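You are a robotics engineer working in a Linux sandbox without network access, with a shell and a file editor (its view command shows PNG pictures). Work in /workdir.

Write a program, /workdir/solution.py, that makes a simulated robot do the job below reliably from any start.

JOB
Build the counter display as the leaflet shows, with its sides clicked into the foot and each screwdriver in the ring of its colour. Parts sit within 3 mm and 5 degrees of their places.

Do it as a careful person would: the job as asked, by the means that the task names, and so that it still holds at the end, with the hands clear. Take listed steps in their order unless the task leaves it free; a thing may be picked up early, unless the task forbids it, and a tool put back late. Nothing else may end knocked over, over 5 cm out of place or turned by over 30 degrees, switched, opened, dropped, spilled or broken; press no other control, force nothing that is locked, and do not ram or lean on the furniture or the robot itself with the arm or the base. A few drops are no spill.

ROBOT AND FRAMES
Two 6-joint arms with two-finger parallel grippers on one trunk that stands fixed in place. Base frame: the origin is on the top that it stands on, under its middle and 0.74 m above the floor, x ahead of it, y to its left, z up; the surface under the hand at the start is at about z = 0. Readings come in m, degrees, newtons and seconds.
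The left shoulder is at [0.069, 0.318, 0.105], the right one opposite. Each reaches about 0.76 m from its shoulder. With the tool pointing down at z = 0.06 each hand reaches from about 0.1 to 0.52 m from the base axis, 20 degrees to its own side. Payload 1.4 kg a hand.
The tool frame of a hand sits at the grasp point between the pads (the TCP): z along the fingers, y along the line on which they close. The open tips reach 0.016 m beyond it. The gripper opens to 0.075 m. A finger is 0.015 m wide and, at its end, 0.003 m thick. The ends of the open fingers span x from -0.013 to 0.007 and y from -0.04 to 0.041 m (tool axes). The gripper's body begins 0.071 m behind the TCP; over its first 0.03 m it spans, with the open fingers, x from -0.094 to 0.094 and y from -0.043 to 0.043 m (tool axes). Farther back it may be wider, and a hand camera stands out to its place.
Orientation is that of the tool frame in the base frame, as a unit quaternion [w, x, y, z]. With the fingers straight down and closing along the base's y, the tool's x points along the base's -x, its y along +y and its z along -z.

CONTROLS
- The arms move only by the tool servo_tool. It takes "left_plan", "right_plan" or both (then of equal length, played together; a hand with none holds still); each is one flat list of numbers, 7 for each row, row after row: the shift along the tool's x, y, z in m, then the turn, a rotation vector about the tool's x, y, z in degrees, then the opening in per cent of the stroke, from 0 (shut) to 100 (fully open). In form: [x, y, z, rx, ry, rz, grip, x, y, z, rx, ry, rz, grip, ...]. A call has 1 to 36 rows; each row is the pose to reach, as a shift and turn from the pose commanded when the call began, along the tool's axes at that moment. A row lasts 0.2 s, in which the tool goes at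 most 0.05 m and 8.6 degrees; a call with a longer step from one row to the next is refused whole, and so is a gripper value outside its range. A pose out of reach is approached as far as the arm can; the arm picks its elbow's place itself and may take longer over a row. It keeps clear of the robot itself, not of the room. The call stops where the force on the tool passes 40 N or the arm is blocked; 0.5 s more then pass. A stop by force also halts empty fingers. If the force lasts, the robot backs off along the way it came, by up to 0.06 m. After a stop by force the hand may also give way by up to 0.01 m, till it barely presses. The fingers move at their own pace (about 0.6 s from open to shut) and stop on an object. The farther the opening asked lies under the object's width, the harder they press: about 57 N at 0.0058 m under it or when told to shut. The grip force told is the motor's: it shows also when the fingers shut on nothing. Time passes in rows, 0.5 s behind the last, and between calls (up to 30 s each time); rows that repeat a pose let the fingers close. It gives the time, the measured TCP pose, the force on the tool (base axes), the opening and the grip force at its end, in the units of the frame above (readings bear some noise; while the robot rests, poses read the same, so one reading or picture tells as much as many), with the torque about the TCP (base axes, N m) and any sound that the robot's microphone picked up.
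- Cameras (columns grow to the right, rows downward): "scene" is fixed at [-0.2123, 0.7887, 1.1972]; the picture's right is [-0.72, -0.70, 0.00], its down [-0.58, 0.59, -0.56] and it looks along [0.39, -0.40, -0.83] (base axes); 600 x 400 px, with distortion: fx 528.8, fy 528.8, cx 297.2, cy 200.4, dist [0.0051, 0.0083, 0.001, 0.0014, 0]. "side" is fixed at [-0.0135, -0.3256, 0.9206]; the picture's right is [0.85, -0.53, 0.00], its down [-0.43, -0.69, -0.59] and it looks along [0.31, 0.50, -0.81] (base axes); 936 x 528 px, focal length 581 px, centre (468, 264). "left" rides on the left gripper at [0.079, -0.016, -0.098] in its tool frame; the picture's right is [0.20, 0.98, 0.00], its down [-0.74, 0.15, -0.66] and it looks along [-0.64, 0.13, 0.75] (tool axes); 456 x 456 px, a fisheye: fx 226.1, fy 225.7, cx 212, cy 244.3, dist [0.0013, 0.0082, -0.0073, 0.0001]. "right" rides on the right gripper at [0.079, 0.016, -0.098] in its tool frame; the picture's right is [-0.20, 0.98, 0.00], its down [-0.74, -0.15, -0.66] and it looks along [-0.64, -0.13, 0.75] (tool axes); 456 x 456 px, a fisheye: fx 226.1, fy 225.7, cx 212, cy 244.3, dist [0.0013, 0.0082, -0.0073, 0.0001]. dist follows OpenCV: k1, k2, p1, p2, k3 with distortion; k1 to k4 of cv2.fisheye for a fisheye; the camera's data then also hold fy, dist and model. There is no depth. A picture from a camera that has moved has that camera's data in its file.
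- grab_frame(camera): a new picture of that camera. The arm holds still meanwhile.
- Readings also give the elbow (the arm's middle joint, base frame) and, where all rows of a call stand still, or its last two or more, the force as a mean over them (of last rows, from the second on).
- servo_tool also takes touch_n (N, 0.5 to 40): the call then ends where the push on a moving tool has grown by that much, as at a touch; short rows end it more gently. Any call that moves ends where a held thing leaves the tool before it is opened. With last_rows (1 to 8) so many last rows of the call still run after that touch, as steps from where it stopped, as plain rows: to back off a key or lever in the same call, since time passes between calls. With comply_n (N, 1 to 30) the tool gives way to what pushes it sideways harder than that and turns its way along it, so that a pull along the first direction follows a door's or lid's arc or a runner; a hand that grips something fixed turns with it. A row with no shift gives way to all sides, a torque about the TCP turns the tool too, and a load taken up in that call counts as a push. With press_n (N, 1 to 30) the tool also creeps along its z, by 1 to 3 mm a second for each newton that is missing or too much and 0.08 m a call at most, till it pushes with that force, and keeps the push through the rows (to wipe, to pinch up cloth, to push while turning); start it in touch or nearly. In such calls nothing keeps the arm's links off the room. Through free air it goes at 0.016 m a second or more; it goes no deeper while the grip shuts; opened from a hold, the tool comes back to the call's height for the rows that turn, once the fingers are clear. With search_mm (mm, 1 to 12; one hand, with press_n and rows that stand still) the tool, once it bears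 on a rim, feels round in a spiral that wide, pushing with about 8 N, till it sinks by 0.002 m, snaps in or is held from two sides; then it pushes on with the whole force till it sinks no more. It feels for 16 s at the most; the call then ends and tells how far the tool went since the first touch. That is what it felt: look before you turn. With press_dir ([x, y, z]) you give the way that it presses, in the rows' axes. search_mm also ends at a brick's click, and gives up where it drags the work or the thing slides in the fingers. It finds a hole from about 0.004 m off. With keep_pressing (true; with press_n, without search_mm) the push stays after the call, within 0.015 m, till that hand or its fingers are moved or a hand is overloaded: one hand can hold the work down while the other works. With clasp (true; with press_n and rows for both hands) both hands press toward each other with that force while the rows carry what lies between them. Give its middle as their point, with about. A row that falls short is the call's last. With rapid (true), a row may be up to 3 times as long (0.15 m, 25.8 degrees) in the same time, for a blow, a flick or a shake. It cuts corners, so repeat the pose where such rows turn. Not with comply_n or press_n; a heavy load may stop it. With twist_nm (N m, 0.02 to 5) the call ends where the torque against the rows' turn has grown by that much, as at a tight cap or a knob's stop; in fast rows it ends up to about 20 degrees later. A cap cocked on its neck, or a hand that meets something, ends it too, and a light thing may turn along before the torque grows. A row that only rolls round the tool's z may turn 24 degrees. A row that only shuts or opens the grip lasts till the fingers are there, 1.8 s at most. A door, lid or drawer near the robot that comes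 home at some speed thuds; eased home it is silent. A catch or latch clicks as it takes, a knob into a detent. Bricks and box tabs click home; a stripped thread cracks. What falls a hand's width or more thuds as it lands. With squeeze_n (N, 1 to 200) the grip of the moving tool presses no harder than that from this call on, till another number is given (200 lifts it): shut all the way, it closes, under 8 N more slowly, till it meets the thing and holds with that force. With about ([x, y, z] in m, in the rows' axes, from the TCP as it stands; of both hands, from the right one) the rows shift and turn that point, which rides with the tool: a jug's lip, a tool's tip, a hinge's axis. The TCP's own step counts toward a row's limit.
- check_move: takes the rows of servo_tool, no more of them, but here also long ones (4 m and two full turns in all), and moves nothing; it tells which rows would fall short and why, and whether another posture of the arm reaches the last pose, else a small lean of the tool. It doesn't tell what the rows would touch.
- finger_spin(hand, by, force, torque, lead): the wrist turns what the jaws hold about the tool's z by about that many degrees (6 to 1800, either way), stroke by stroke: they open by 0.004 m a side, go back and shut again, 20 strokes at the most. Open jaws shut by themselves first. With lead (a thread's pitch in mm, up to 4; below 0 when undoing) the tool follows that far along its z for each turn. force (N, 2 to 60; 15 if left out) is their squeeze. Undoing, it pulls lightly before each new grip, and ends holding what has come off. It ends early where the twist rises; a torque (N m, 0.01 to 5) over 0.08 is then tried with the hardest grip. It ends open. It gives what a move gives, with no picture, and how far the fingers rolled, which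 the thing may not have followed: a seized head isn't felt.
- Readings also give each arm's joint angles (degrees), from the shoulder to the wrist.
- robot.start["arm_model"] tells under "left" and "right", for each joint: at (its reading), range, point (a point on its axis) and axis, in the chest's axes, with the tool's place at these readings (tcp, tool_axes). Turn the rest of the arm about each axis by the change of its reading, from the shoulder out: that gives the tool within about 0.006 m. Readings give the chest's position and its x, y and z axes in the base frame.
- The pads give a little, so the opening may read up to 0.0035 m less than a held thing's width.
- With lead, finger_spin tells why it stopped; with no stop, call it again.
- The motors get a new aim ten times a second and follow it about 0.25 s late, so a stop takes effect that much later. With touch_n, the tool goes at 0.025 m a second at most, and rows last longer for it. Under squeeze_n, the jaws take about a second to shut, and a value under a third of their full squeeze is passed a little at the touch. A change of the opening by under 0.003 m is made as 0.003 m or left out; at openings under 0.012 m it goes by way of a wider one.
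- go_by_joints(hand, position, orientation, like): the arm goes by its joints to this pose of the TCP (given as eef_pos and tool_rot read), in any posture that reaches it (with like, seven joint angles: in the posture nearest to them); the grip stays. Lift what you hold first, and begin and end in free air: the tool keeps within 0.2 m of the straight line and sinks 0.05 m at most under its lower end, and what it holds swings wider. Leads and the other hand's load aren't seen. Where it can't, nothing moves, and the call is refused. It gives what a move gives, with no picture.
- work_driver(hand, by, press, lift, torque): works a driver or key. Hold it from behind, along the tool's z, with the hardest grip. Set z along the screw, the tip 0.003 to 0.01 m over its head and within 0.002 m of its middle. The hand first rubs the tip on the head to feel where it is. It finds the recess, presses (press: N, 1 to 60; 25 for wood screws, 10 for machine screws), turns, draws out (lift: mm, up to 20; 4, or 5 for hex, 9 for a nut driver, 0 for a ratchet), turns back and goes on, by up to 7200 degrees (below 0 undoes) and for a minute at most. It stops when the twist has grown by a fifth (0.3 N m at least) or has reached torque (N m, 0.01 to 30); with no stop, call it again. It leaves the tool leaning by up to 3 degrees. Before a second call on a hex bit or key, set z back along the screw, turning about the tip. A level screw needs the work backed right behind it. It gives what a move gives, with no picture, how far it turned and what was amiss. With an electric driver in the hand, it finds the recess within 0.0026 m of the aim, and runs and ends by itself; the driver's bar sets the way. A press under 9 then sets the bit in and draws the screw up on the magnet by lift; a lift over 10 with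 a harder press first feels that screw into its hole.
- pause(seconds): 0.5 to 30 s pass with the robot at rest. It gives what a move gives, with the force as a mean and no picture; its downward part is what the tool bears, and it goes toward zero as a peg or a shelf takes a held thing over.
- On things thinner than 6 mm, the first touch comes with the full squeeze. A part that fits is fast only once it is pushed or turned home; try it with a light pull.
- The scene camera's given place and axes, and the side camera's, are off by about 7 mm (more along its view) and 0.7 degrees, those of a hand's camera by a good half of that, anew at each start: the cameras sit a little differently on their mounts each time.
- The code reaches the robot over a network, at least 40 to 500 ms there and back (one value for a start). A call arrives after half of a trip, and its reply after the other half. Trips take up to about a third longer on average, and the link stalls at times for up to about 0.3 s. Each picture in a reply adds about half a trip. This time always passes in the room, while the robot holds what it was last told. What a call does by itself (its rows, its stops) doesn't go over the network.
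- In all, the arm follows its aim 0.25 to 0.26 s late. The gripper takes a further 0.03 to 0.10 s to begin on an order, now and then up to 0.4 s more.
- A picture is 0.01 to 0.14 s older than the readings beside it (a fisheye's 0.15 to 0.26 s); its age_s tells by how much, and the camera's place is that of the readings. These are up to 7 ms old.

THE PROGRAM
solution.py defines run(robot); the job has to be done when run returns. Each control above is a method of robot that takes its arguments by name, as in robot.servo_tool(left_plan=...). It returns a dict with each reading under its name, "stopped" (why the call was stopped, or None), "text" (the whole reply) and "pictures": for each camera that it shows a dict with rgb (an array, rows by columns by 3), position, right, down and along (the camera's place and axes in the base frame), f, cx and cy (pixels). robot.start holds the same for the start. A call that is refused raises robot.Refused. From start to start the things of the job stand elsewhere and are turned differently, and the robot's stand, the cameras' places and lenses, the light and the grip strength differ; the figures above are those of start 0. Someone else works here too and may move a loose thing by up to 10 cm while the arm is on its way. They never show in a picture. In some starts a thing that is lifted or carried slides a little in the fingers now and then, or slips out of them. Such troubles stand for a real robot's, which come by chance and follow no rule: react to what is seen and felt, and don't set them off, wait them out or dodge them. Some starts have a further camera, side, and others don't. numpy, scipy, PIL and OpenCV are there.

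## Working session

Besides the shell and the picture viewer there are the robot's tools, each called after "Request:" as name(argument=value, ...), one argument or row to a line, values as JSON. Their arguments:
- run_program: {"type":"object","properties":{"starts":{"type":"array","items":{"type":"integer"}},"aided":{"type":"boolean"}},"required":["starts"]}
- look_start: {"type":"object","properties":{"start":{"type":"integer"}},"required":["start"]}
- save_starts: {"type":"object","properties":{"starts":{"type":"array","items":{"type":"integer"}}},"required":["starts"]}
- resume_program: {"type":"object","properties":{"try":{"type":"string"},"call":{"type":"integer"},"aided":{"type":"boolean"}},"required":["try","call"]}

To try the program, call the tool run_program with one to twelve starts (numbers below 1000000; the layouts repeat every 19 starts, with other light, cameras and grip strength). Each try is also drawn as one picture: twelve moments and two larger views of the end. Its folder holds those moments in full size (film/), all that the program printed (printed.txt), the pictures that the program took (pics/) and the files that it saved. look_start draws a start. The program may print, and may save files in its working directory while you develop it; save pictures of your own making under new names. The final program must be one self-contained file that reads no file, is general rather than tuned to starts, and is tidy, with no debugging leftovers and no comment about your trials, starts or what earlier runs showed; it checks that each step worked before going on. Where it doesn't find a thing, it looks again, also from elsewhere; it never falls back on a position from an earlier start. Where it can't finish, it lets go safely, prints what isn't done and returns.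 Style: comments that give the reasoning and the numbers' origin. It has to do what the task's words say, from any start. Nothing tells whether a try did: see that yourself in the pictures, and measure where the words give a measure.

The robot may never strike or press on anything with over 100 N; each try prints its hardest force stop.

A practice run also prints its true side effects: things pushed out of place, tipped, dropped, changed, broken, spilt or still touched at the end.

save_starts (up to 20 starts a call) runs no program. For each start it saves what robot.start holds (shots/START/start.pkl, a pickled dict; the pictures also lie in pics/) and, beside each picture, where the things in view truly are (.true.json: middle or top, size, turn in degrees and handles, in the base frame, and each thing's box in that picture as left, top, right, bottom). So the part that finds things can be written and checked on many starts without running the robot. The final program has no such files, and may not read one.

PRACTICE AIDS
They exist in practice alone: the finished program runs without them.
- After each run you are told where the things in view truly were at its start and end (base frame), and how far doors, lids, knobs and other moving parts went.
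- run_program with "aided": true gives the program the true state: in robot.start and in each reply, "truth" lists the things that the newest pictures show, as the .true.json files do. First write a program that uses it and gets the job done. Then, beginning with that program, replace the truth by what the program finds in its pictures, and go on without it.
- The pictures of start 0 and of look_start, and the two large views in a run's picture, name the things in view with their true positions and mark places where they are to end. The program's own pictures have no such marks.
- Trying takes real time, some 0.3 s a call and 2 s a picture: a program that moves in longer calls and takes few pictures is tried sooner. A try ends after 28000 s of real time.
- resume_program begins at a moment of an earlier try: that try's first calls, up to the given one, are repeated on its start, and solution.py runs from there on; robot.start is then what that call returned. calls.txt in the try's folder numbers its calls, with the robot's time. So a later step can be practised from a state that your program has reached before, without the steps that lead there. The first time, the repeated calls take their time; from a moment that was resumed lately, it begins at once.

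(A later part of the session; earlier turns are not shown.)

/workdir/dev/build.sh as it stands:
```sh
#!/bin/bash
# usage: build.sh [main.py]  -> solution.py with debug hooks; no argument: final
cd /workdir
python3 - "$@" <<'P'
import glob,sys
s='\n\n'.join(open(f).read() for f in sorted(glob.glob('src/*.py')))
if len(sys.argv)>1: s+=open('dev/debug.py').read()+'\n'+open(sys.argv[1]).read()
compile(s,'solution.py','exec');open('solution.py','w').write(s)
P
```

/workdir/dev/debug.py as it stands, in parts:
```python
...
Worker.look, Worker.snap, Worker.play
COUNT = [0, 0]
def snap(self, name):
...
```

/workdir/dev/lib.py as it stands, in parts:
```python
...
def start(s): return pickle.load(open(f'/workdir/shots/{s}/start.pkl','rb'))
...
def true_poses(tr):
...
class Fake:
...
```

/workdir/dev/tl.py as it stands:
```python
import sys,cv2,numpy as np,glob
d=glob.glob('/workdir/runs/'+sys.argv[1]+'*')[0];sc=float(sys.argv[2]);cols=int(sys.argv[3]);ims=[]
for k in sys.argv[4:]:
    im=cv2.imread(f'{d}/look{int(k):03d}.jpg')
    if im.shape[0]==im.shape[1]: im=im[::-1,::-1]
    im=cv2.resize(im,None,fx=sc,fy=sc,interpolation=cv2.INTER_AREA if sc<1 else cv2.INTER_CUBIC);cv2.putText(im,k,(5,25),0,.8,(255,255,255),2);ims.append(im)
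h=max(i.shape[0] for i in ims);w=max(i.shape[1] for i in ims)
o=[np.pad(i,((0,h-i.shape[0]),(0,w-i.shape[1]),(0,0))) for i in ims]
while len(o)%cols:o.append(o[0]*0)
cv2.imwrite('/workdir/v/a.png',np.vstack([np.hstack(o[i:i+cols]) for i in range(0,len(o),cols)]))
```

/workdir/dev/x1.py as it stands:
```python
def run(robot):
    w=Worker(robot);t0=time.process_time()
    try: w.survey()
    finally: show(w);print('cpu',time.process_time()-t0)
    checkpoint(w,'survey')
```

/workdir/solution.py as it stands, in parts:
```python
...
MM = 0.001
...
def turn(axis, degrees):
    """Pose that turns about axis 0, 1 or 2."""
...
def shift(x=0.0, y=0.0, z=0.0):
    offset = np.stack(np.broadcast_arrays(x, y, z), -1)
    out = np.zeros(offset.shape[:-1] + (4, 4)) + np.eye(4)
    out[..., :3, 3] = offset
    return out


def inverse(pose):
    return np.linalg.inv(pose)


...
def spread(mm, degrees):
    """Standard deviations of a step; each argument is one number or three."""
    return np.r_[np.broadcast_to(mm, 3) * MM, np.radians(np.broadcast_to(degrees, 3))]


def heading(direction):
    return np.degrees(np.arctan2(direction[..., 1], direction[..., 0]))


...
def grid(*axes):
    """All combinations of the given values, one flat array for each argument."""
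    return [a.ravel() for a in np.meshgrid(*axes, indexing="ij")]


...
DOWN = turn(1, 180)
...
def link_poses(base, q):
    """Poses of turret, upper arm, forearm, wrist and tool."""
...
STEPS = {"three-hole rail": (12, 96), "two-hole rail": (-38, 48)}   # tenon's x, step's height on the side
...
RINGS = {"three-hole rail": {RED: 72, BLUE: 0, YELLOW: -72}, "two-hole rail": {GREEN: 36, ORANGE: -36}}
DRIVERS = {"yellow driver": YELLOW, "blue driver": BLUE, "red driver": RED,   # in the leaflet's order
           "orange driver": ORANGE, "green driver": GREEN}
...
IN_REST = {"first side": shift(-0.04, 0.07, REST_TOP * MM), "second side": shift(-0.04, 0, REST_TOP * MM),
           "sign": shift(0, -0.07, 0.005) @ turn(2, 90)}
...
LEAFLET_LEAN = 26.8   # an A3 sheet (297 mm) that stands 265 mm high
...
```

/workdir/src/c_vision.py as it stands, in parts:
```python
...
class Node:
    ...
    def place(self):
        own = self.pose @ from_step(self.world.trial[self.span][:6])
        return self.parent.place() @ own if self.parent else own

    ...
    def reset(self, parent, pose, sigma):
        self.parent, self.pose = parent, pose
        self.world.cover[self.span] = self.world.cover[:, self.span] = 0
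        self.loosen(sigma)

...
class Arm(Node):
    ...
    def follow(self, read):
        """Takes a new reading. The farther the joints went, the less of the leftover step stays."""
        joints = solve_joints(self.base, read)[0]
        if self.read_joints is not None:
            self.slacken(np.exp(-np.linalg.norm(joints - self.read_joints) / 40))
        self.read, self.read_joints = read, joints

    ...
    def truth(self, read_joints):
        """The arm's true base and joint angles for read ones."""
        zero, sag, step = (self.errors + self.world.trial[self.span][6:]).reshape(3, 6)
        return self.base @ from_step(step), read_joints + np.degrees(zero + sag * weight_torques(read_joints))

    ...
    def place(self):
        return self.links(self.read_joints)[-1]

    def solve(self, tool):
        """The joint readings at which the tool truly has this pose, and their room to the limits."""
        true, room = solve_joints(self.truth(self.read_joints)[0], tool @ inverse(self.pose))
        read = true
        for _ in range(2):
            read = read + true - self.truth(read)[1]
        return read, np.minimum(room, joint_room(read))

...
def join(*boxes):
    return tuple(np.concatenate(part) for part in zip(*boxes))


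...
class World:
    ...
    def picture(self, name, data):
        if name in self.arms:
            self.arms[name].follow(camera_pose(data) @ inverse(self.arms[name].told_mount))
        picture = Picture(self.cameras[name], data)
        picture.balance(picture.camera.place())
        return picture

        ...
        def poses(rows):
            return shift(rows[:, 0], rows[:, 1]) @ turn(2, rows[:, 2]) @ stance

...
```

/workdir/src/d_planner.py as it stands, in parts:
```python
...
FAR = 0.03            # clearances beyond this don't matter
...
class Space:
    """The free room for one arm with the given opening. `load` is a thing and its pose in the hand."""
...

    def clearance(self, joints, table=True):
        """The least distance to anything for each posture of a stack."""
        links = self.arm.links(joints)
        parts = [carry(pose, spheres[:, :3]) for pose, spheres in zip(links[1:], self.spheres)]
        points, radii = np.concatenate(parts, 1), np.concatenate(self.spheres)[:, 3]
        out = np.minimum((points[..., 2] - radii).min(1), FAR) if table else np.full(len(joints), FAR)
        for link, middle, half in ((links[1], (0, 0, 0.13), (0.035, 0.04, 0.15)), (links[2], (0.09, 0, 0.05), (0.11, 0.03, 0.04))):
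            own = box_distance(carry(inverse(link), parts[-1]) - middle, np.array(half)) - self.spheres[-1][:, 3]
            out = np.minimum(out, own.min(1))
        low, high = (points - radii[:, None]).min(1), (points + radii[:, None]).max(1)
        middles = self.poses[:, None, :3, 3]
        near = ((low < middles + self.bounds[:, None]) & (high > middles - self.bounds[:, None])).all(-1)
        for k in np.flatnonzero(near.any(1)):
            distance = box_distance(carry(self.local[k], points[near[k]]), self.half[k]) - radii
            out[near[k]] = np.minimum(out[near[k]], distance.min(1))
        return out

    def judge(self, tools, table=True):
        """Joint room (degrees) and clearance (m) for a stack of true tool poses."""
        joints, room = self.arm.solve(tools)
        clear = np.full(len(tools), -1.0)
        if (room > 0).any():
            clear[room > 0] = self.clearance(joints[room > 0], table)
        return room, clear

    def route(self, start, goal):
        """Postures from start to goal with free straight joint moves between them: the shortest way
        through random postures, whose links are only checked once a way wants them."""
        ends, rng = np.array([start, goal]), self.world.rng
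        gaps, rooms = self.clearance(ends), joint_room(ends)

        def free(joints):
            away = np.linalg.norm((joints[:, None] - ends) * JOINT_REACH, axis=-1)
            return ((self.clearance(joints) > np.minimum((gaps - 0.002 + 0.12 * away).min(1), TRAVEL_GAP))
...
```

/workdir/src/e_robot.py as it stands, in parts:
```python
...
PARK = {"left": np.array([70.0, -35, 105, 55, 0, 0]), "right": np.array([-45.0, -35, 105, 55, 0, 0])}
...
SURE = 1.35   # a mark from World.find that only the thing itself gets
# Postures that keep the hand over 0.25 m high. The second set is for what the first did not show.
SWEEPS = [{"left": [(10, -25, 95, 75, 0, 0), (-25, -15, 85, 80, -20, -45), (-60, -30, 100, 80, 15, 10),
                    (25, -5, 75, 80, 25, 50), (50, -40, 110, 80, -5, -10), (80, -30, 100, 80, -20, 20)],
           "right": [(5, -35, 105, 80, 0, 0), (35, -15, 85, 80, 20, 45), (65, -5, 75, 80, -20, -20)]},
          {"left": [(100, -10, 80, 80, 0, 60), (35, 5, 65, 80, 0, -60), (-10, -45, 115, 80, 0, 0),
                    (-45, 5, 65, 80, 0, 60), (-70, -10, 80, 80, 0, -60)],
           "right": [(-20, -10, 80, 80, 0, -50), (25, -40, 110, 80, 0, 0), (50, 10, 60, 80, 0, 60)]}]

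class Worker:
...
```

Request:
run_program(
  starts=[12,18,2,11],
)

```text
start 12: the program crashed; ended at 0 s after 0 calls; force stops 0; side effects: none; picture: runs/008_start12/film.png
truly, at the start (base frame, m): display foot middle [0.336, 0.272, 0.013], turned -82.0 degrees; display sign middle [0.243, -0.081, 0.06], turned 0.0 degrees; green stubby screwdriver middle [0.13, 0.425, 0.013], turned -23.0 degrees; orange stubby screwdriver middle [0.193, 0.544, 0.013], turned 19.0 degrees; two-hole rail middle [0.202, 0.238, 0.007], turned -89.0 degrees; red screwdriver middle [0.376, 0.531, 0.013], turned 89.0 degrees; blue screwdriver middle [0.393, 0.589, 0.013], turned 85.0 degrees; yellow screwdriver middle [0.405, 0.468, 0.013], turned 95.0 degrees; three-hole rail middle [0.471, 0.24, 0.007], turned -89.0 degrees; stepped display side middle [0.203, 0.059, 0.101], turned -90.0 degrees; stepped display side middle [0.203, -0.011, 0.101], turned -90.0 degrees; clear model cover middle [0.425, -0.27, 0.012], turned -90.0 degrees; toothed ratchet wheel middle [0.275, -0.26, 0.025], turned -90.0 degrees; wide bronze bush middle [0.27, -0.35, 0.005], turned -90.0 degrees; yellow selector cam middle [0.265, -0.173, 0.029], turned -20.0 degrees; display leaflet middle [0.616, 0.215, 0.133], turned -89.0 degrees
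truly, at the end (base frame, m): display foot middle [0.336, 0.272, 0.013], turned -82.0 degrees; display sign middle [0.243, -0.081, 0.06], turned 0.0 degrees; green stubby screwdriver middle [0.13, 0.425, 0.013], turned -23.0 degrees; orange stubby screwdriver middle [0.193, 0.544, 0.013], turned 19.0 degrees; two-hole rail middle [0.202, 0.238, 0.007], turned -89.0 degrees; red screwdriver middle [0.376, 0.531, 0.013], turned 89.0 degrees; blue screwdriver middle [0.393, 0.589, 0.013], turned 85.0 degrees; yellow screwdriver middle [0.405, 0.468, 0.013], turned 95.0 degrees; three-hole rail middle [0.471, 0.24, 0.007], turned -89.0 degrees; stepped display side middle [0.203, 0.059, 0.101], turned -90.0 degrees; stepped display side middle [0.203, -0.011, 0.101], turned -90.0 degrees; clear model cover middle [0.425, -0.27, 0.012], turned -90.0 degrees; toothed ratchet wheel middle [0.275, -0.26, 0.025], turned -90.0 degrees; wide bronze bush middle [0.27, -0.35, 0.005], turned -90.0 degrees; yellow selector cam middle [0.265, -0.173, 0.029], turned -20.0 degrees; display leaflet middle [0.616, 0.215, 0.133], turned -89.0 degrees
Traceback (most recent call last):
  File "solution.py", line 1307, in <module>
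    _look, _snap, _play = _find = World.find
    ^^^^^^^^^^^^^^^^^^^
TypeError: cannot unpack non-iterable function object

start 18: the program crashed; ended at 0 s after 0 calls; force stops 0; side effects: none; picture: runs/008_start18/film.png
truly, at the start (base frame, m): display foot middle [0.345, -0.036, 0.013], turned 91.0 degrees; display sign middle [0.356, -0.389, 0.06], turned -1.0 degrees; green stubby screwdriver middle [0.137, 0.144, 0.013], turned -17.0 degrees; orange stubby screwdriver middle [0.154, 0.285, 0.013], turned 22.0 degrees; two-hole rail middle [0.144, -0.062, 0.007], turned 72.0 degrees; red screwdriver middle [0.374, 0.214, 0.013], turned 97.0 degrees; blue screwdriver middle [0.411, 0.297, 0.013], turned 106.0 degrees; yellow screwdriver middle [0.366, 0.147, 0.013], turned 93.0 degrees; three-hole rail middle [0.476, -0.019, 0.007], turned -84.0 degrees; stepped display side middle [0.318, -0.248, 0.101], turned -91.0 degrees; stepped display side middle [0.317, -0.318, 0.101], turned -91.0 degrees; slotted panel rest middle [0.357, -0.319, 0.013], turned -91.0 degrees; yellow selector cam middle [0.265, -0.473, 0.029], turned -20.0 degrees; green grease tin middle [0.395, 0.52, 0.008], turned -90.0 degrees; yellow bit holder carton middle [0.245, 0.51, 0.008], turned 5.0 degrees; clear model cover middle [0.425, -0.57, 0.012], turned -90.0 degrees
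truly, at the end (base frame, m): display foot middle [0.345, -0.036, 0.013], turned 91.0 degrees; display sign middle [0.356, -0.389, 0.06], turned -1.0 degrees; green stubby screwdriver middle [0.137, 0.144, 0.013], turned -17.0 degrees; orange stubby screwdriver middle [0.154, 0.285, 0.013], turned 22.0 degrees; two-hole rail middle [0.144, -0.062, 0.007], turned 72.0 degrees; red screwdriver middle [0.374, 0.214, 0.013], turned 97.0 degrees; blue screwdriver middle [0.411, 0.297, 0.013], turned 106.0 degrees; yellow screwdriver middle [0.366, 0.147, 0.013], turned 93.0 degrees; three-hole rail middle [0.476, -0.019, 0.007], turned -84.0 degrees; stepped display side middle [0.318, -0.248, 0.101], turned -91.0 degrees; stepped display side middle [0.317, -0.318, 0.101], turned -91.0 degrees; slotted panel rest middle [0.357, -0.319, 0.013], turned -91.0 degrees; yellow selector cam middle [0.265, -0.473, 0.029], turned -20.0 degrees; green grease tin middle [0.395, 0.52, 0.008], turned -90.0 degrees; yellow bit holder carton middle [0.245, 0.51, 0.008], turned 5.0 degrees; clear model cover middle [0.425, -0.57, 0.012], turned -90.0 degrees
Traceback (most recent call last):
  File "solution.py", line 1307, in <module>
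    _look, _snap, _play = _find = World.find
    ^^^^^^^^^^^^^^^^^^^
TypeError: cannot unpack non-iterable function object

start 2: the program crashed; ended at 0 s after 0 calls; force stops 0; side effects: none; picture: runs/008_start2/film.png
truly, at the start (base frame, m): display foot middle [0.279, 0.293, 0.013], turned 5.0 degrees; display sign middle [0.341, 0.0, 0.06], turned 4.0 degrees; green stubby screwdriver middle [0.232, 0.556, 0.013], turned -17.0 degrees; orange stubby screwdriver middle [0.23, 0.689, 0.013], turned -7.0 degrees; two-hole rail middle [0.133, 0.521, 0.007], turned 80.0 degrees; red screwdriver middle [0.395, 0.625, 0.013], turned 86.0 degrees; blue screwdriver middle [0.368, 0.684, 0.013], turned 91.0 degrees; yellow screwdriver middle [0.38, 0.56, 0.013], turned 91.0 degrees; three-hole rail middle [0.463, 0.376, 0.007], turned -92.0 degrees; stepped display side middle [0.292, 0.138, 0.101], turned -86.0 degrees; stepped display side middle [0.296, 0.068, 0.101], turned -86.0 degrees; clear model cover middle [0.425, -0.17, 0.012], turned -90.0 degrees; wide bronze bush middle [0.27, -0.25, 0.005], turned -90.0 degrees; ratchet model base middle [0.325, -0.42, 0.037], turned -90.0 degrees; toothed ratchet wheel middle [0.275, -0.16, 0.025], turned -90.0 degrees; display leaflet middle [0.609, 0.362, 0.133], turned -89.0 degrees
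truly, at the end (base frame, m): display foot middle [0.279, 0.293, 0.013], turned 5.0 degrees; display sign middle [0.341, 0.0, 0.06], turned 4.0 degrees; green stubby screwdriver middle [0.232, 0.556, 0.013], turned -17.0 degrees; orange stubby screwdriver middle [0.23, 0.689, 0.013], turned -7.0 degrees; two-hole rail middle [0.133, 0.521, 0.007], turned 80.0 degrees; red screwdriver middle [0.395, 0.625, 0.013], turned 86.0 degrees; blue screwdriver middle [0.368, 0.684, 0.013], turned 91.0 degrees; yellow screwdriver middle [0.38, 0.56, 0.013], turned 91.0 degrees; three-hole rail middle [0.463, 0.376, 0.007], turned -92.0 degrees; stepped display side middle [0.292, 0.138, 0.101], turned -86.0 degrees; stepped display side middle [0.296, 0.068, 0.101], turned -86.0 degrees; clear model cover middle [0.425, -0.17, 0.012], turned -90.0 degrees; wide bronze bush middle [0.27, -0.25, 0.005], turned -90.0 degrees; ratchet model base middle [0.325, -0.42, 0.037], turned -90.0 degrees; toothed ratchet wheel middle [0.275, -0.16, 0.025], turned -90.0 degrees; display leaflet middle [0.609, 0.362, 0.133], turned -89.0 degrees
Traceback (most recent call last):
  File "solution.py", line 1307, in <module>
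    _look, _snap, _play = _find = World.find
    ^^^^^^^^^^^^^^^^^^^
TypeError: cannot unpack non-iterable function object

start 11: the program crashed; ended at 0 s after 0 calls; force stops 0; side effects: cd side0 is still touched; picture: runs/008_start11/film.png
truly, at the start (base frame, m): display foot middle [0.319, -0.048, 0.013], turned -72.0 degrees; display sign middle [0.362, -0.385, 0.06], turned -2.0 degrees; green stubby screwdriver middle [0.156, 0.169, 0.013], turned -15.0 degrees; orange stubby screwdriver middle [0.251, 0.27, 0.013], turned -29.0 degrees; two-hole rail middle [0.153, -0.036, 0.007], turned 102.0 degrees; red screwdriver middle [0.404, 0.225, 0.013], turned 94.0 degrees; blue screwdriver middle [0.459, 0.312, 0.013], turned 81.0 degrees; yellow screwdriver middle [0.37, 0.164, 0.013], turned 90.0 degrees; three-hole rail middle [0.47, -0.008, 0.007], turned -89.0 degrees; stepped display side middle [0.327, -0.236, 0.101], turned -92.0 degrees; stepped display side middle [0.323, -0.314, 0.101], turned -92.0 degrees; slotted panel rest middle [0.364, -0.316, 0.013], turned -92.0 degrees; yellow selector cam middle [0.265, -0.473, 0.029], turned -20.0 degrees; green grease tin middle [0.395, 0.52, 0.008], turned -90.0 degrees; yellow bit holder carton middle [0.245, 0.51, 0.008], turned 5.0 degrees; clear model cover middle [0.425, -0.57, 0.012], turned -90.0 degrees
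truly, at the end (base frame, m): display foot middle [0.319, -0.048, 0.013], turned -72.0 degrees; display sign middle [0.362, -0.385, 0.06], turned -2.0 degrees; green stubby screwdriver middle [0.156, 0.169, 0.013], turned -15.0 degrees; orange stubby screwdriver middle [0.251, 0.27, 0.013], turned -29.0 degrees; two-hole rail middle [0.153, -0.036, 0.007], turned 102.0 degrees; red screwdriver middle [0.404, 0.225, 0.013], turned 94.0 degrees; blue screwdriver middle [0.459, 0.312, 0.013], turned 81.0 degrees; yellow screwdriver middle [0.37, 0.164, 0.013], turned 90.0 degrees; three-hole rail middle [0.47, -0.008, 0.007], turned -89.0 degrees; stepped display side middle [0.327, -0.236, 0.101], turned -92.0 degrees; stepped display side middle [0.323, -0.314, 0.101], turned -92.0 degrees; slotted panel rest middle [0.364, -0.316, 0.013], turned -92.0 degrees; yellow selector cam middle [0.265, -0.473, 0.029], turned -20.0 degrees; green grease tin middle [0.395, 0.52, 0.008], turned -90.0 degrees; yellow bit holder carton middle [0.245, 0.51, 0.008], turned 5.0 degrees; clear model cover middle [0.425, -0.57, 0.012], turned -90.0 degrees
Traceback (most recent call last):
  File "solution.py", line 1307, in <module>
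    _look, _snap, _play = _find = World.find
    ^^^^^^^^^^^^^^^^^^^
TypeError: cannot unpack non-iterable function object
```

```bash
cd /workdir; python3 - <<'E'
s=open('dev/debug.py').read()
a=s.index('_look, _snap, _play = _find');b=s.index('COUNT = [0, 0]')
s=s[:a]+'_look, _snap, _play = Worker.look, Worker.snap, Worker.play\n'+s[b:]
open('dev/debug.py','w').write(s)
s=open('dev/build.sh').read().replace("compile(s,'solution.py','exec');","exec(compile(s,'solution.py','exec'),{});")
s+="python3 -m pyflakes solution.py 2>/dev/null | head\n"
open('dev/build.sh','w').write(s)
s=open('src/e_robot.py').read()
for a,b in [('(50, -40, 110, 80','(50, -40, 103, 82'),('(-10, -45, 115, 80','(-10, -45, 104, 82'),('(25, -40, 110, 80','(25, -40, 103, 82'),('(5, -35, 105, 80','(5, -35, 100, 82'),('over 0.25 m','over 0.24 m')]: s=s.replace(a,b)
open('src/e_robot.py','w').write(s)
E
grep -n "_find\|Worker.look" dev/debug.py; dev/build.sh dev/x1.py; python3 -c "import pyflakes"
```

```text
20:_look, _snap, _play = Worker.look, Worker.snap, Worker.play
42:_find = World.find
44:    out = _find(self, picture, thing, low, high, mark)
48:Worker.look, Worker.snap, Worker.play = look, snap, playTraceback (most recent call last):
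  File "<string>", line 1, in <module>
    import pyflakes
ModuleNotFoundError: No module named 'pyflakes'
```

Request:
run_program(
  starts=[18,11],
)

```text
start 18: the program ran to its end; ended at 80 s after 29 calls; force stops 0; side effects: none; picture: runs/009_start18/film.png
truly, at the start (base frame, m): display foot middle [0.345, -0.036, 0.013], turned 91.0 degrees; display sign middle [0.356, -0.389, 0.06], turned -1.0 degrees; green stubby screwdriver middle [0.137, 0.144, 0.013], turned -17.0 degrees; orange stubby screwdriver middle [0.154, 0.285, 0.013], turned 22.0 degrees; two-hole rail middle [0.144, -0.062, 0.007], turned 72.0 degrees; red screwdriver middle [0.374, 0.214, 0.013], turned 97.0 degrees; blue screwdriver middle [0.411, 0.297, 0.013], turned 106.0 degrees; yellow screwdriver middle [0.366, 0.147, 0.013], turned 93.0 degrees; three-hole rail middle [0.476, -0.019, 0.007], turned -84.0 degrees; stepped display side middle [0.318, -0.248, 0.101], turned -91.0 degrees; stepped display side middle [0.317, -0.318, 0.101], turned -91.0 degrees; slotted panel rest middle [0.357, -0.319, 0.013], turned -91.0 degrees; yellow selector cam middle [0.265, -0.473, 0.029], turned -20.0 degrees; green grease tin middle [0.395, 0.52, 0.008], turned -90.0 degrees; yellow bit holder carton middle [0.245, 0.51, 0.008], turned 5.0 degrees; clear model cover middle [0.425, -0.57, 0.012], turned -90.0 degrees
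truly, at the end (base frame, m): display foot middle [0.345, -0.036, 0.013], turned 91.0 degrees; display sign middle [0.356, -0.389, 0.06], turned -1.0 degrees; green stubby screwdriver middle [0.137, 0.144, 0.013], turned -17.0 degrees; orange stubby screwdriver middle [0.154, 0.285, 0.013], turned 22.0 degrees; two-hole rail middle [0.144, -0.062, 0.007], turned 72.0 degrees; red screwdriver middle [0.374, 0.214, 0.013], turned 97.0 degrees; blue screwdriver middle [0.411, 0.297, 0.013], turned 106.0 degrees; yellow screwdriver middle [0.366, 0.147, 0.013], turned 93.0 degrees; three-hole rail middle [0.476, -0.019, 0.007], turned -84.0 degrees; stepped display side middle [0.318, -0.248, 0.101], turned -91.0 degrees; stepped display side middle [0.317, -0.318, 0.101], turned -91.0 degrees; yellow selector cam middle [0.265, -0.473, 0.029], turned -20.0 degrees; toothed ratchet wheel middle [0.275, -0.56, 0.025], turned -90.0 degrees; yellow bit holder carton middle [0.245, 0.51, 0.008], turned 5.0 degrees; brown mailer right inner wall middle [0.25, 0.629, 0.002], turned to -0.0 degrees (shut 90.0, open 0.0); brown mailer right wall top middle [0.25, 0.66, 0.002], turned to -0.0 degrees (shut 90.0, open 0.0)
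truly, parts that move: brown mailer right inner wall turns from 90 (shut) to 0 (open) degrees: -0 at the start, -0 to -0 on the way, -0 at the end; brown mailer right wall top turns from 90 (shut) to 0 (open) degrees: -0 at the start, -0 to -0 on the way, -0 at the end; brown mailer right front ear turns from 90 (shut) to 0 (open) degrees: -0 at the start, -0 to -0 on the way, -0 at the end; brown mailer right outer wall turns from 90 (shut) to 0 (open) degrees: -0 at the start, -0 to -0 on the way, -0 at the end
look 3 left c8 t21 [ 1.8  1.8 -3.1 -1.9  0.2 -3.5] foot:0.73/6 leaflet:0.69/30 three:0.91/49
     found yellow 1.29 [375. 143.  12.]
     found blue 1.72 [421. 294.  13.]
     found red 1.59 [380. 209.  13.]
  look 4 left c10 t25 [-9.1  4.  -0.3 -1.2  0.9  1.4] foot:0.96/49 leaflet:0.66/38 three:0.83/90 yellow:0.95/59 blue:0.94/53 red:0.96/63
     found yellow 1.68 [375. 140.  12.]
  look 5 left c13 t33 [-0.1 -2.8  5.5  1.3  1.3  0.4] foot:0.84/127 leaflet:0.51/35 three:0.88/113 yellow:0.88/48 red:0.85/52
     found two 1.53 [147. -71.   0.]
     found green 1.66 [137. 125.  12.]
  look 6 left c15 t40 [ 1.8  0.4 -0.6 -0.1 -0.2 -0.3] leaflet:0.36/39 foot:0.99/52 three:0.83/98 yellow:0.90/37 blue:0.98/58 red:0.95/45
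  look 7 left c17 t46 [ 0.  0.  0.  0. -0.  0.] 
  look 8 left c19 t50 [ 0.  0.  0. -0. -0.  0.] 
  look 9 right c22 t58 [-4.1  6.1  0.4 -0.4  0.5  3.2] foot:0.89/148 leaflet:0.59/47 three:0.85/120 yellow:0.59/39 blue:0.57/22 red:0.58/29
     found rest 1.37 [ 363. -328.    0.]
  look 10 right c24 t61 [-2.4  2.3  1.5  0.3 -0.4 -0.6] red:0.35/7 foot:0.82/143 rest:0.84/90 leaflet:0.47/60 sign:0.76/79 first:0.89/135 second:0.77/133 three:0.91/148 yellow:0.66/18
  look 11 right c27 t70 [  6.6  -0.1 -10.   -0.   -0.3   0.5] foot:0.82/75 leaflet:0.76/17 three:0.96/48 two:0.90/82 yellow:0.74/44 blue:0.69/33 red:0.70/40 green:0.73/23
     found orange 1.44 [156. 277.  13.]
   foot [347. -45.  -0.] -179 [3.6 3.4 0.1 0.  0.  0.4]
   rest [ 359. -328.    0.] -1 [3.8 3.4 0.1 0.  0.  0.4]
   leaflet [530. -53.  -2.] 0 [3.2 3.8 1.8 0.2 0.2 0.3]
   sign [ 358. -399.    4.] 89 [3.5 3.9 0.5 0.2 0.3 0.4]
   first [ 320. -257.   25.] -1 [3.7 3.4 0.4 0.2 0.3 0.4]
   second [ 319. -328.   26.] -1 [3.8 3.4 0.4 0.2 0.3 0.4]
   three [479. -28.   0.] 6 [3.6 3.7 0.1 0.  0.  0.4]
   two [142. -69.  -0.] 162 [3.5 3.5 0.1 0.  0.  0.4]
   yellow [368. 141.  13.] 2 [0.2 3.4 3.9 0.4 0.2 1.3]
   blue [414. 294.  13.] 16 [0.2 3.7 4.2 0.4 0.3 1.2]
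   red [376. 209.  12.] 7 [0.2 3.5 4.  0.4 0.2 1.1]
   orange [156. 277.  13.] -69 [0.3 4.4 4.1 1.4 0.5 1.6]
   green [132. 128.  13.] -108 [0.3 3.7 3.6 0.5 0.5 1.4]
   left [ 0.53  0.29  0.14 -0.44  0.69 -2.71  0.   -0.03  0.19  0.55  0.79  0.63] [-3.18 -1.18  4.75  0.27 -1.58  0.  ] [ 2.78  0.29  4.26  0.58  0.08 -0.26]
   right [ 0.62 -0.9  -0.04  1.09 -2.15  2.93  0.    0.03 -0.03  0.24  0.51  0.64] [  5.21 -14.63   1.21  -0.08   0.14   0.  ] [-1.1   1.11 -1.18  0.09 -0.09  0.16]
cpu 12.738836032
checkpoint survey call 29 time 79.5

start 11: the program ran to its end; ended at 80 s after 29 calls; force stops 0; side effects: none; picture: runs/009_start11/film.png
truly, at the start (base frame, m): display foot middle [0.319, -0.048, 0.013], turned -72.0 degrees; display sign middle [0.362, -0.385, 0.06], turned -2.0 degrees; green stubby screwdriver middle [0.156, 0.169, 0.013], turned -15.0 degrees; orange stubby screwdriver middle [0.251, 0.27, 0.013], turned -29.0 degrees; two-hole rail middle [0.153, -0.036, 0.007], turned 102.0 degrees; red screwdriver middle [0.404, 0.225, 0.013], turned 94.0 degrees; blue screwdriver middle [0.459, 0.312, 0.013], turned 81.0 degrees; yellow screwdriver middle [0.37, 0.164, 0.013], turned 90.0 degrees; three-hole rail middle [0.47, -0.008, 0.007], turned -89.0 degrees; stepped display side middle [0.327, -0.236, 0.101], turned -92.0 degrees; stepped display side middle [0.323, -0.314, 0.101], turned -92.0 degrees; slotted panel rest middle [0.364, -0.316, 0.013], turned -92.0 degrees; yellow selector cam middle [0.265, -0.473, 0.029], turned -20.0 degrees; green grease tin middle [0.395, 0.52, 0.008], turned -90.0 degrees; yellow bit holder carton middle [0.245, 0.51, 0.008], turned 5.0 degrees; clear model cover middle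 [0.425, -0.57, 0.012], turned -90.0 degrees
truly, at the end (base frame, m): display foot middle [0.319, -0.048, 0.013], turned -72.0 degrees; display sign middle [0.362, -0.386, 0.06], turned -2.0 degrees; orange stubby screwdriver middle [0.251, 0.27, 0.013], turned -29.0 degrees; two-hole rail middle [0.153, -0.036, 0.007], turned 102.0 degrees; red screwdriver middle [0.404, 0.225, 0.013], turned 94.0 degrees; blue screwdriver middle [0.459, 0.312, 0.013], turned 81.0 degrees; yellow screwdriver middle [0.37, 0.164, 0.013], turned 90.0 degrees; three-hole rail middle [0.47, -0.008, 0.007], turned -89.0 degrees; stepped display side middle [0.326, -0.244, 0.101], turned -92.0 degrees; stepped display side middle [0.323, -0.314, 0.101], turned -92.0 degrees; yellow selector cam middle [0.265, -0.473, 0.029], turned -20.0 degrees; yellow bit holder carton middle [0.245, 0.51, 0.008], turned 5.0 degrees; toothed ratchet wheel middle [0.275, -0.56, 0.025], turned -90.0 degrees; brown mailer right inner wall middle [0.25, 0.629, 0.002], turned to -0.0 degrees (shut 90.0, open 0.0); brown mailer right wall top middle [0.25, 0.66, 0.002], turned to -0.0 degrees (shut 90.0, open 0.0); brown mailer right front ear middle [0.171, 0.703, 0.002], turned to -0.0 degrees (shut 90.0, open 0.0)
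truly, parts that move: brown mailer right inner wall turns from 90 (shut) to 0 (open) degrees: -0 at the start, -0 to -0 on the way, -0 at the end; brown mailer right wall top turns from 90 (shut) to 0 (open) degrees: -0 at the start, -0 to -0 on the way, -0 at the end; brown mailer right front ear turns from 90 (shut) to 0 (open) degrees: -0 at the start, -0 to -0 on the way, -0 at the end; brown mailer right outer wall turns from 90 (shut) to 0 (open) degrees: -0 at the start, -0 to -0 on the way, -0 at the end
  look 3 left c8 t19 [ 0.  0.  0. -0.  0.  0.] 
  look 4 left c10 t22 [0. 0. 0. 0. 0. 0.] 
  look 5 left c13 t29 [ 0.  0.  0.  0. -0.  0.] 
     found foot 1.58 [316. -60.  -0.]
     found leaflet 1.4 [537. -55.  -0.]
     found three 1.46 [475. -28.   0.]
     found two 1.29 [151. -40.  -0.]
     found yellow 1.7 [382. 151.  12.]
     found red 1.67 [420. 210.  12.]
     found green 1.62 [160. 152.  12.]
  look 6 left c15 t37 [-4.1  4.9 -3.7 -0.8  1.7 -1.3] foot:0.96/20 leaflet:0.52/39 three:0.88/104 yellow:0.99/38 red:0.98/53
     found rest 1.01 [ 413. -371.    0.]
     found blue 1.74 [465. 311.  12.]
  look 7 left c17 t45 [-0.  0.  0. -0. -0. -0.] 
  look 8 left c19 t48 [ 0.  0.  0. -0.  0.  0.] 
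  look 9 right c22 t56 [ -3.   -1.9 -11.5  -7.4   1.7  -0.3] rest:0.20/90 foot:0.89/127 leaflet:0.54/47 three:0.90/117 two:0.94/17 yellow:0.78/32 blue:0.65/29 red:0.64/30
     found rest 1.36 [ 364. -320.    0.]
  look 10 right c24 t61 [ 0.9  0.1  3.3  0.4 -0.1 -1.1] leaflet:0.29/62 foot:0.96/101 rest:0.92/60 sign:0.57/65 first:0.86/135 second:0.86/132 three:0.93/148 yellow:0.84/14 blue:0.50/8 red:0.66/10
     found leaflet 1.17 [535. -25.   1.]
  look 11 right c27 t69 [ 1.   2.4 -8.3 -0.2 -0.1  0.4] foot:0.98/70 leaflet:0.85/11 three:0.97/34 two:0.96/73 yellow:0.85/45 blue:0.82/38 red:0.73/40 green:0.87/21
     found two 1.36 [151. -38.  -0.]
     found orange 1.6 [247. 264.  12.]
   foot [318. -51.  -0.] -163 [4.4 4.  0.1 0.  0.  0.6]
   rest [ 363. -320.    0.] -3 [5.5 4.1 0.1 0.  0.  0.6]
   leaflet [532. -26.   2.] -5 [4.1 5.2 2.1 0.4 0.4 0.9]
   sign [ 359. -391.    4.] 87 [4.2 6.  0.5 0.2 0.3 0.6]
   first [ 326. -248.   25.] -3 [5.1 4.  0.3 0.2 0.2 0.6]
   second [ 322. -319.   25.] -3 [5.5 4.  0.4 0.2 0.2 0.6]
   three [472. -11.  -0.] 0 [4.3 4.5 0.1 0.  0.  0.6]
   two [151. -38.  -0.] -168 [4.3 4.2 0.1 0.  0.  0.7]
   yellow [373. 163.  13.] 0 [0.2 4.1 4.6 0.6 0.2 1.4]
   blue [464. 313.  12.] -9 [0.3 4.3 5.6 0.6 0.3 1.5]
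   red [407. 224.  12.] 4 [0.2 4.3 4.9 0.6 0.2 1.3]
   orange [247. 264.  12.] -120 [0.3 4.8 4.8 1.3 0.5 1.6]
   green [152. 156.  13.] -105 [0.3 4.5 4.3 0.7 0.5 1.4]
   left [-0.2   0.16  0.24 -2.04 -1.23 -1.55  0.    0.02  0.13  0.37  0.54  0.59] [-7.2  -0.72  5.86  0.21 -0.78 -0.02] [0.87 4.04 3.31 0.32 0.23 0.18]
   right [ 0.   -1.17 -0.77 -3.83  0.13 -1.53  0.    0.11 -0.07  0.18  0.63  0.62] [-20.42   0.58  -0.26   0.03   0.13  -0.05] [-1.22 -3.02 -5.99 -0.06 -0.17 -0.37]
cpu 12.78010947
checkpoint survey call 29 time 79.5
```

```bash
cd /workdir; sed -i '/pyflakes/d' dev/build.sh
python3 - <<'E'
s=open('src/d_planner.py').read()
s=s.replace('''    def clearance(self, joints, table=True):
        """The least distance to anything for each posture of a stack."""''','''    def clearance(self, joints, low=False):
        """The least distance to anything for each posture of a stack. A low hand may skim the table."""''')
s=s.replace('''        out = np.minimum((points[..., 2] - radii).min(1), FAR) if table else np.full(len(joints), FAR)
''','''        out = np.minimum((points[..., 2] - radii).min(1) * (20 if low else 1), FAR)
''')
s=s.replace('''        low, high = (points - radii[:, None]).min(1), (points + radii[:, None]).max(1)
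''','''        least, most = (points - radii[:, None]).min(1), (points + radii[:, None]).max(1)
''').replace("((low < middles + self.bounds[:, None]) & (high > middles","((least < middles + self.bounds[:, None]) & (most > middles")
a=s.index('    def judge(');b=s.index('    def route(')
s=s[:a]+'''    def rate(self, *stages, need=0.003):
        """How safely the hand can take true poses: up to 1, and under 0 where it can't. Each stage
        is a stack, and the worst stage counts."""
        out = np.ones(len(stages[0]))
        for tools in stages:
            for part in np.array_split(np.flatnonzero(out > 0), len(out) // 400 + 1):
                if len(part):
                    joints, room = self.arm.solve(tools[part])
                    out[part] = np.minimum(out[part], (room - 2) / 10)
                    joints, part = joints[out[part] > 0], part[out[part] > 0]
                if len(part):
                    out[part] = np.minimum(out[part], (self.clearance(joints, low=True) - need) / 0.008)
        return out

'''+s[b:]
open('src/d_planner.py','w').write(s)
E
cat > src/f_grasps.py <<'E'
# ---------------------------------------------------------------------------------------------
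# Ways to hold each part
# ---------------------------------------------------------------------------------------------

TIP_REACH, TIP_FRONT = 0.016, 0.007   # the fingers' ends in the tool's z and x


class Holds:
    """Tool poses in a thing's axes, each with a cost. `width` is the thing's between the pads,
    `opening` the fingers' on the way in, `lift` how far up it is free, `back` how far the hand
    draws back till the fingers are clear of it."""

    def __init__(self, poses, costs, width, opening, lift, back):
        self.poses, self.costs = poses, costs
        self.width, self.opening, self.lift, self.back = width, opening, lift, back


def tilted(degrees):
    """Fingers down, then tilted toward +x; the camera is on the side of -x."""
    return turn(1, -degrees) @ DOWN


def side_holds():
    """By the upper step, right over the tab, so that the push for the click goes straight."""
    x, z, tilt = grid([-0.005, 0.003], [0.08, 0.088], [25, 30, 35, 40, 45, 55])
    return Holds(shift(x, 0, z) @ tilted(tilt), np.abs(tilt - 30) / 40, 0.009, 0.032, 0.03, 0.04)


def rail_holds():
    """Across its width, with the tips 2 mm over the table."""
    y, way, tilt = grid(np.arange(-0.06, 0.061, 0.015), [-90, 90], [-20, -10, 0, 10, 20, 30, 40])
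    height = 0.002 + TIP_REACH * np.cos(np.radians(tilt)) + TIP_FRONT * np.abs(np.sin(np.radians(tilt)))
    # Gripped a little toward the camera's far end, both slots are in the picture.
    costs = np.abs(y + 0.015 * np.sign(way)) * 8 + np.abs(tilt) / 80
    return Holds(shift(0, y, height) @ turn(2, way) @ tilted(tilt), costs, 0.04, 0.062, 0.03, 0.03)


def sign_holds():
    """By its upper edge or an end. Off the middle, its weight twists it in the pads."""
    y, z, way, tilt = grid(np.arange(-0.12, 0.121, 0.02), [0.1], [-90, 90], np.arange(20, 91, 10))
    return Holds(shift(0, y, z) @ turn(2, way) @ tilted(tilt), np.abs(y) * 4 + tilt / 300, 0.005, 0.03, 0.03, 0.04)


def driver_holds(shape):
    """By the handle's thick part, across the corners that stand out as it lies."""
    along, way, tilt = grid([0.034] if shape.butt < 0.08 else [0.058, 0.072, 0.085], [0, 180], [-15, 0, 10, 20, 28])
    height = 0.002 + TIP_REACH * np.cos(np.radians(tilt)) + TIP_FRONT * np.abs(np.sin(np.radians(tilt)))
    lying = shift(-along, 0, height) @ turn(2, way) @ tilted(-tilt)
    return Holds(inverse(shape.stances[0][0]) @ lying, np.abs(along - 0.6 * shape.butt) * 5, 0.027, 0.05, 0.03, 0.035)


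def holds_for(thing):
    if thing.name in DRIVERS:
        return driver_holds(thing.shape)
    return rail_holds() if thing.name in RINGS else sign_holds() if thing.name == "sign" else side_holds()


class Plan:
    def __init__(self, score, arm, holds, hold, goal):
        self.score, self.arm, self.holds, self.hold, self.goal = score, arm, holds, hold, goal


def up(height):
    return shift(z=height)


def rate_picks(world, arm, thing, holds, place):
    tools = place @ holds.poses
    space = Space(world, arm, holds.opening, ignore=[thing], others=False, extra=[(thing, place)])
    return np.minimum(space.rate(tools, tools @ shift(z=-holds.back), need=0.001),
                      Space(world, arm, holds.width, ignore=[thing], others=False).rate(up(holds.lift) @ tools))


def rate_places(world, arm, thing, holds, tools, rise, ignore=()):
    space = Space(world, arm, holds.width + 0.008, ignore=[thing, *ignore], others=False)
    return space.rate(tools, up(rise) @ tools, up(rise / 2) @ tools, tools @ shift(z=-holds.back))


def plan_transfer(world, thing, goals, rise, costs=0.0, ignore=()):
    """The best arm and hold that take the thing from where it is to one of the goals, coming down
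    from `rise` above it. None where there is none."""
    holds, best = holds_for(thing), None
    for arm in world.arms.values():
        picks = rate_picks(world, arm, thing, holds, thing.place())
        hold, goal = grid(np.flatnonzero(picks > 0), np.arange(len(goals)))
        if not len(hold):
            continue
        places = rate_places(world, arm, thing, holds, goals[goal] @ holds.poses[hold], rise, ignore)
        scores = np.minimum(picks[hold], places) + (picks[hold] + places) / 4
        scores = np.where(places > 0, scores - holds.costs[hold] - (costs + np.zeros(len(goals)))[goal], -np.inf)
        k = scores.argmax()
        if places[k] > 0 and (best is None or scores[k] > best.score):
            best = Plan(scores[k], arm, holds, holds.poses[hold[k]], goal[k])
    return best
E
cat > dev/t9.py <<'E'
from lib import *
def truth_world(s):
    st=start(s);w=Worker(Fake(st));P=true_poses(truth(s))
    if 'rest' not in P: P['rest']=P['second side']@inverse(IN_REST['second side'])
    if heading(P['foot'][:3,0])>150 or heading(P['foot'][:3,0])<-150: P['foot']=P['foot']@turn(2,180)
    if s%19==2: P['foot']=shift(.3,.33,0)
    P['leaflet']=shift(.52,P['foot'][1,3],0)@turn(1,LEAFLET_LEAN)
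    for n,p in P.items(): w.things[n].reset(None,p,spread(.5,.4))
    for h,a in w.arms.items(): a.follow(link_poses(a.base,PARK[h])[-1])
    return w
def desc(p,w,thing,goals):
    if p is None: return 'NONE'
    return '%s%.1f'%(p.arm.name[0],p.score)
if __name__=='__main__':
  for s in range(19):
    w=truth_world(s);W=w.world;T=w.things;F=T['foot'].place();out=[];t0=time.time()
    def do(n,goals,rise,**k):
        p=plan_transfer(W,T[n],goals,rise,**k);out.append(n[:3]+':'+desc(p,w,T[n],goals));T[n].reset(T['foot'],inverse(F)@goals[0],spread(.1,.1))
    do('first side',(F@shift(0,.11,.026))[None],.04)
    do('second side',(F@shift(0,-.11,.026))[None],.04)
    for n,(x,z) in STEPS.items(): do(n,(F@shift(x*MM,0,(26+z)*MM))[None],.022,ignore=[T['three-hole rail']])
    do('sign',F@shift(.051,0,.162)@turn(2,np.array([0,180])),.045)
    for n,c in DRIVERS.items():
        r=[k for k in RINGS if c in RINGS[k]][0]
        do(n,T[r].place()@shift(0,RINGS[r][c]*MM,.014)@turn(2,np.arange(0,360,10)),T[n].shape.shaft+.012)
    print(s,F[:2,3],' '.join(out),'%.1fs'%(time.time()-t0))
E
python3 dev/t9.py
```

```text
0 [0.33 0.16] fir:l1.3 sec:r1.5 thr:NONE two:NONE sig:r-0.4 yel:l0.1 blu:l0.3 red:l0.4 ora:l1.5 gre:l1.3 0.4s
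1 [0.33 0.37] fir:l1.5 sec:l1.5 thr:l0.9 two:l1.4 sig:NONE yel:NONE blu:l0.6 red:l0.4 ora:NONE gre:l1.3 0.6s
2 [0.3  0.33] fir:l1.5 sec:l1.5 thr:l0.3 two:l1.4 sig:NONE yel:l0.4 blu:l0.4 red:l0.6 ora:NONE gre:NONE 0.7s
3 [0.35 0.16] fir:l1.5 sec:r1.5 thr:l0.5 two:l1.4 sig:r0.6 yel:l0.2 blu:NONE red:l0.4 ora:l1.5 gre:l1.5 0.7s
4 [0.34 0.36] fir:l1.5 sec:l1.5 thr:l0.3 two:l1.5 sig:NONE yel:l0.5 blu:l0.5 red:l0.5 ora:NONE gre:l0.6 0.5s
5 [0.34 0.18] fir:l1.5 sec:l1.4 thr:l0.9 two:l1.4 sig:r1.1 yel:NONE blu:l0.3 red:l0.3 ora:l1.5 gre:l1.3 0.7s
6 [0.36 0.34] fir:l1.5 sec:l1.5 thr:l0.1 two:l1.5 sig:NONE yel:l0.7 blu:NONE red:l0.8 ora:NONE gre:l1.5 0.5s
7 [ 0.31 -0.06] fir:r1.5 sec:r1.5 thr:r1.1 two:r1.4 sig:r-0.2 yel:l0.1 blu:NONE red:l0.3 ora:l1.5 gre:l1.5 0.7s
8 [0.32 0.36] fir:l1.5 sec:l1.5 thr:l0.3 two:l1.5 sig:NONE yel:NONE blu:l0.4 red:l0.4 ora:NONE gre:l0.2 0.6s
9 [ 0.31 -0.05] fir:r1.5 sec:r1.5 thr:l1.1 two:l1.4 sig:NONE yel:r0.8 blu:l0.3 red:l0.3 ora:NONE gre:l1.5 0.8s
10 [0.29 0.17] fir:l1.5 sec:r1.5 thr:l0.1 two:l1.4 sig:r0.5 yel:l0.1 blu:l0.3 red:l0.3 ora:l1.3 gre:l1.0 0.7s
11 [ 0.32 -0.05] fir:r1.5 sec:r1.5 thr:l1.1 two:r0.9 sig:NONE yel:r1.4 blu:l0.3 red:l0.3 ora:l1.5 gre:l1.0 0.7s
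12 [0.34 0.27] fir:NONE sec:NONE thr:l0.6 two:l1.5 sig:NONE yel:l0.0 blu:l0.8 red:l0.3 ora:l1.1 gre:l1.1 0.7s
13 [0.33 0.25] fir:l1.5 sec:l1.5 thr:l0.5 two:l1.2 sig:NONE yel:l0.1 blu:l0.2 red:l0.4 ora:NONE gre:l1.0 0.7s
14 [0.35 0.12] fir:l1.1 sec:r1.5 thr:l1.1 two:l1.5 sig:NONE yel:l0.1 blu:l0.3 red:l0.4 ora:l1.5 gre:l1.5 0.7s
15 [0.33 0.26] fir:l1.5 sec:l1.5 thr:l0.3 two:l1.4 sig:r0.3 yel:l0.4 blu:l0.4 red:l0.3 ora:l0.2 gre:l1.1 0.7s
16 [0.35 0.34] fir:l1.5 sec:l1.5 thr:l0.4 two:l1.5 sig:NONE yel:l0.2 blu:l0.3 red:l0.6 ora:NONE gre:l0.8 0.7s
17 [0.35 0.09] fir:l1.4 sec:r1.5 thr:l1.1 two:NONE sig:NONE yel:NONE blu:l0.4 red:l0.4 ora:l1.5 gre:l1.5 0.6s
18 [ 0.34 -0.04] fir:r1.5 sec:r1.5 thr:l1.1 two:NONE sig:r0.6 yel:r1.1 blu:l0.2 red:r0.6 ora:NONE gre:l0.3 0.6s
```

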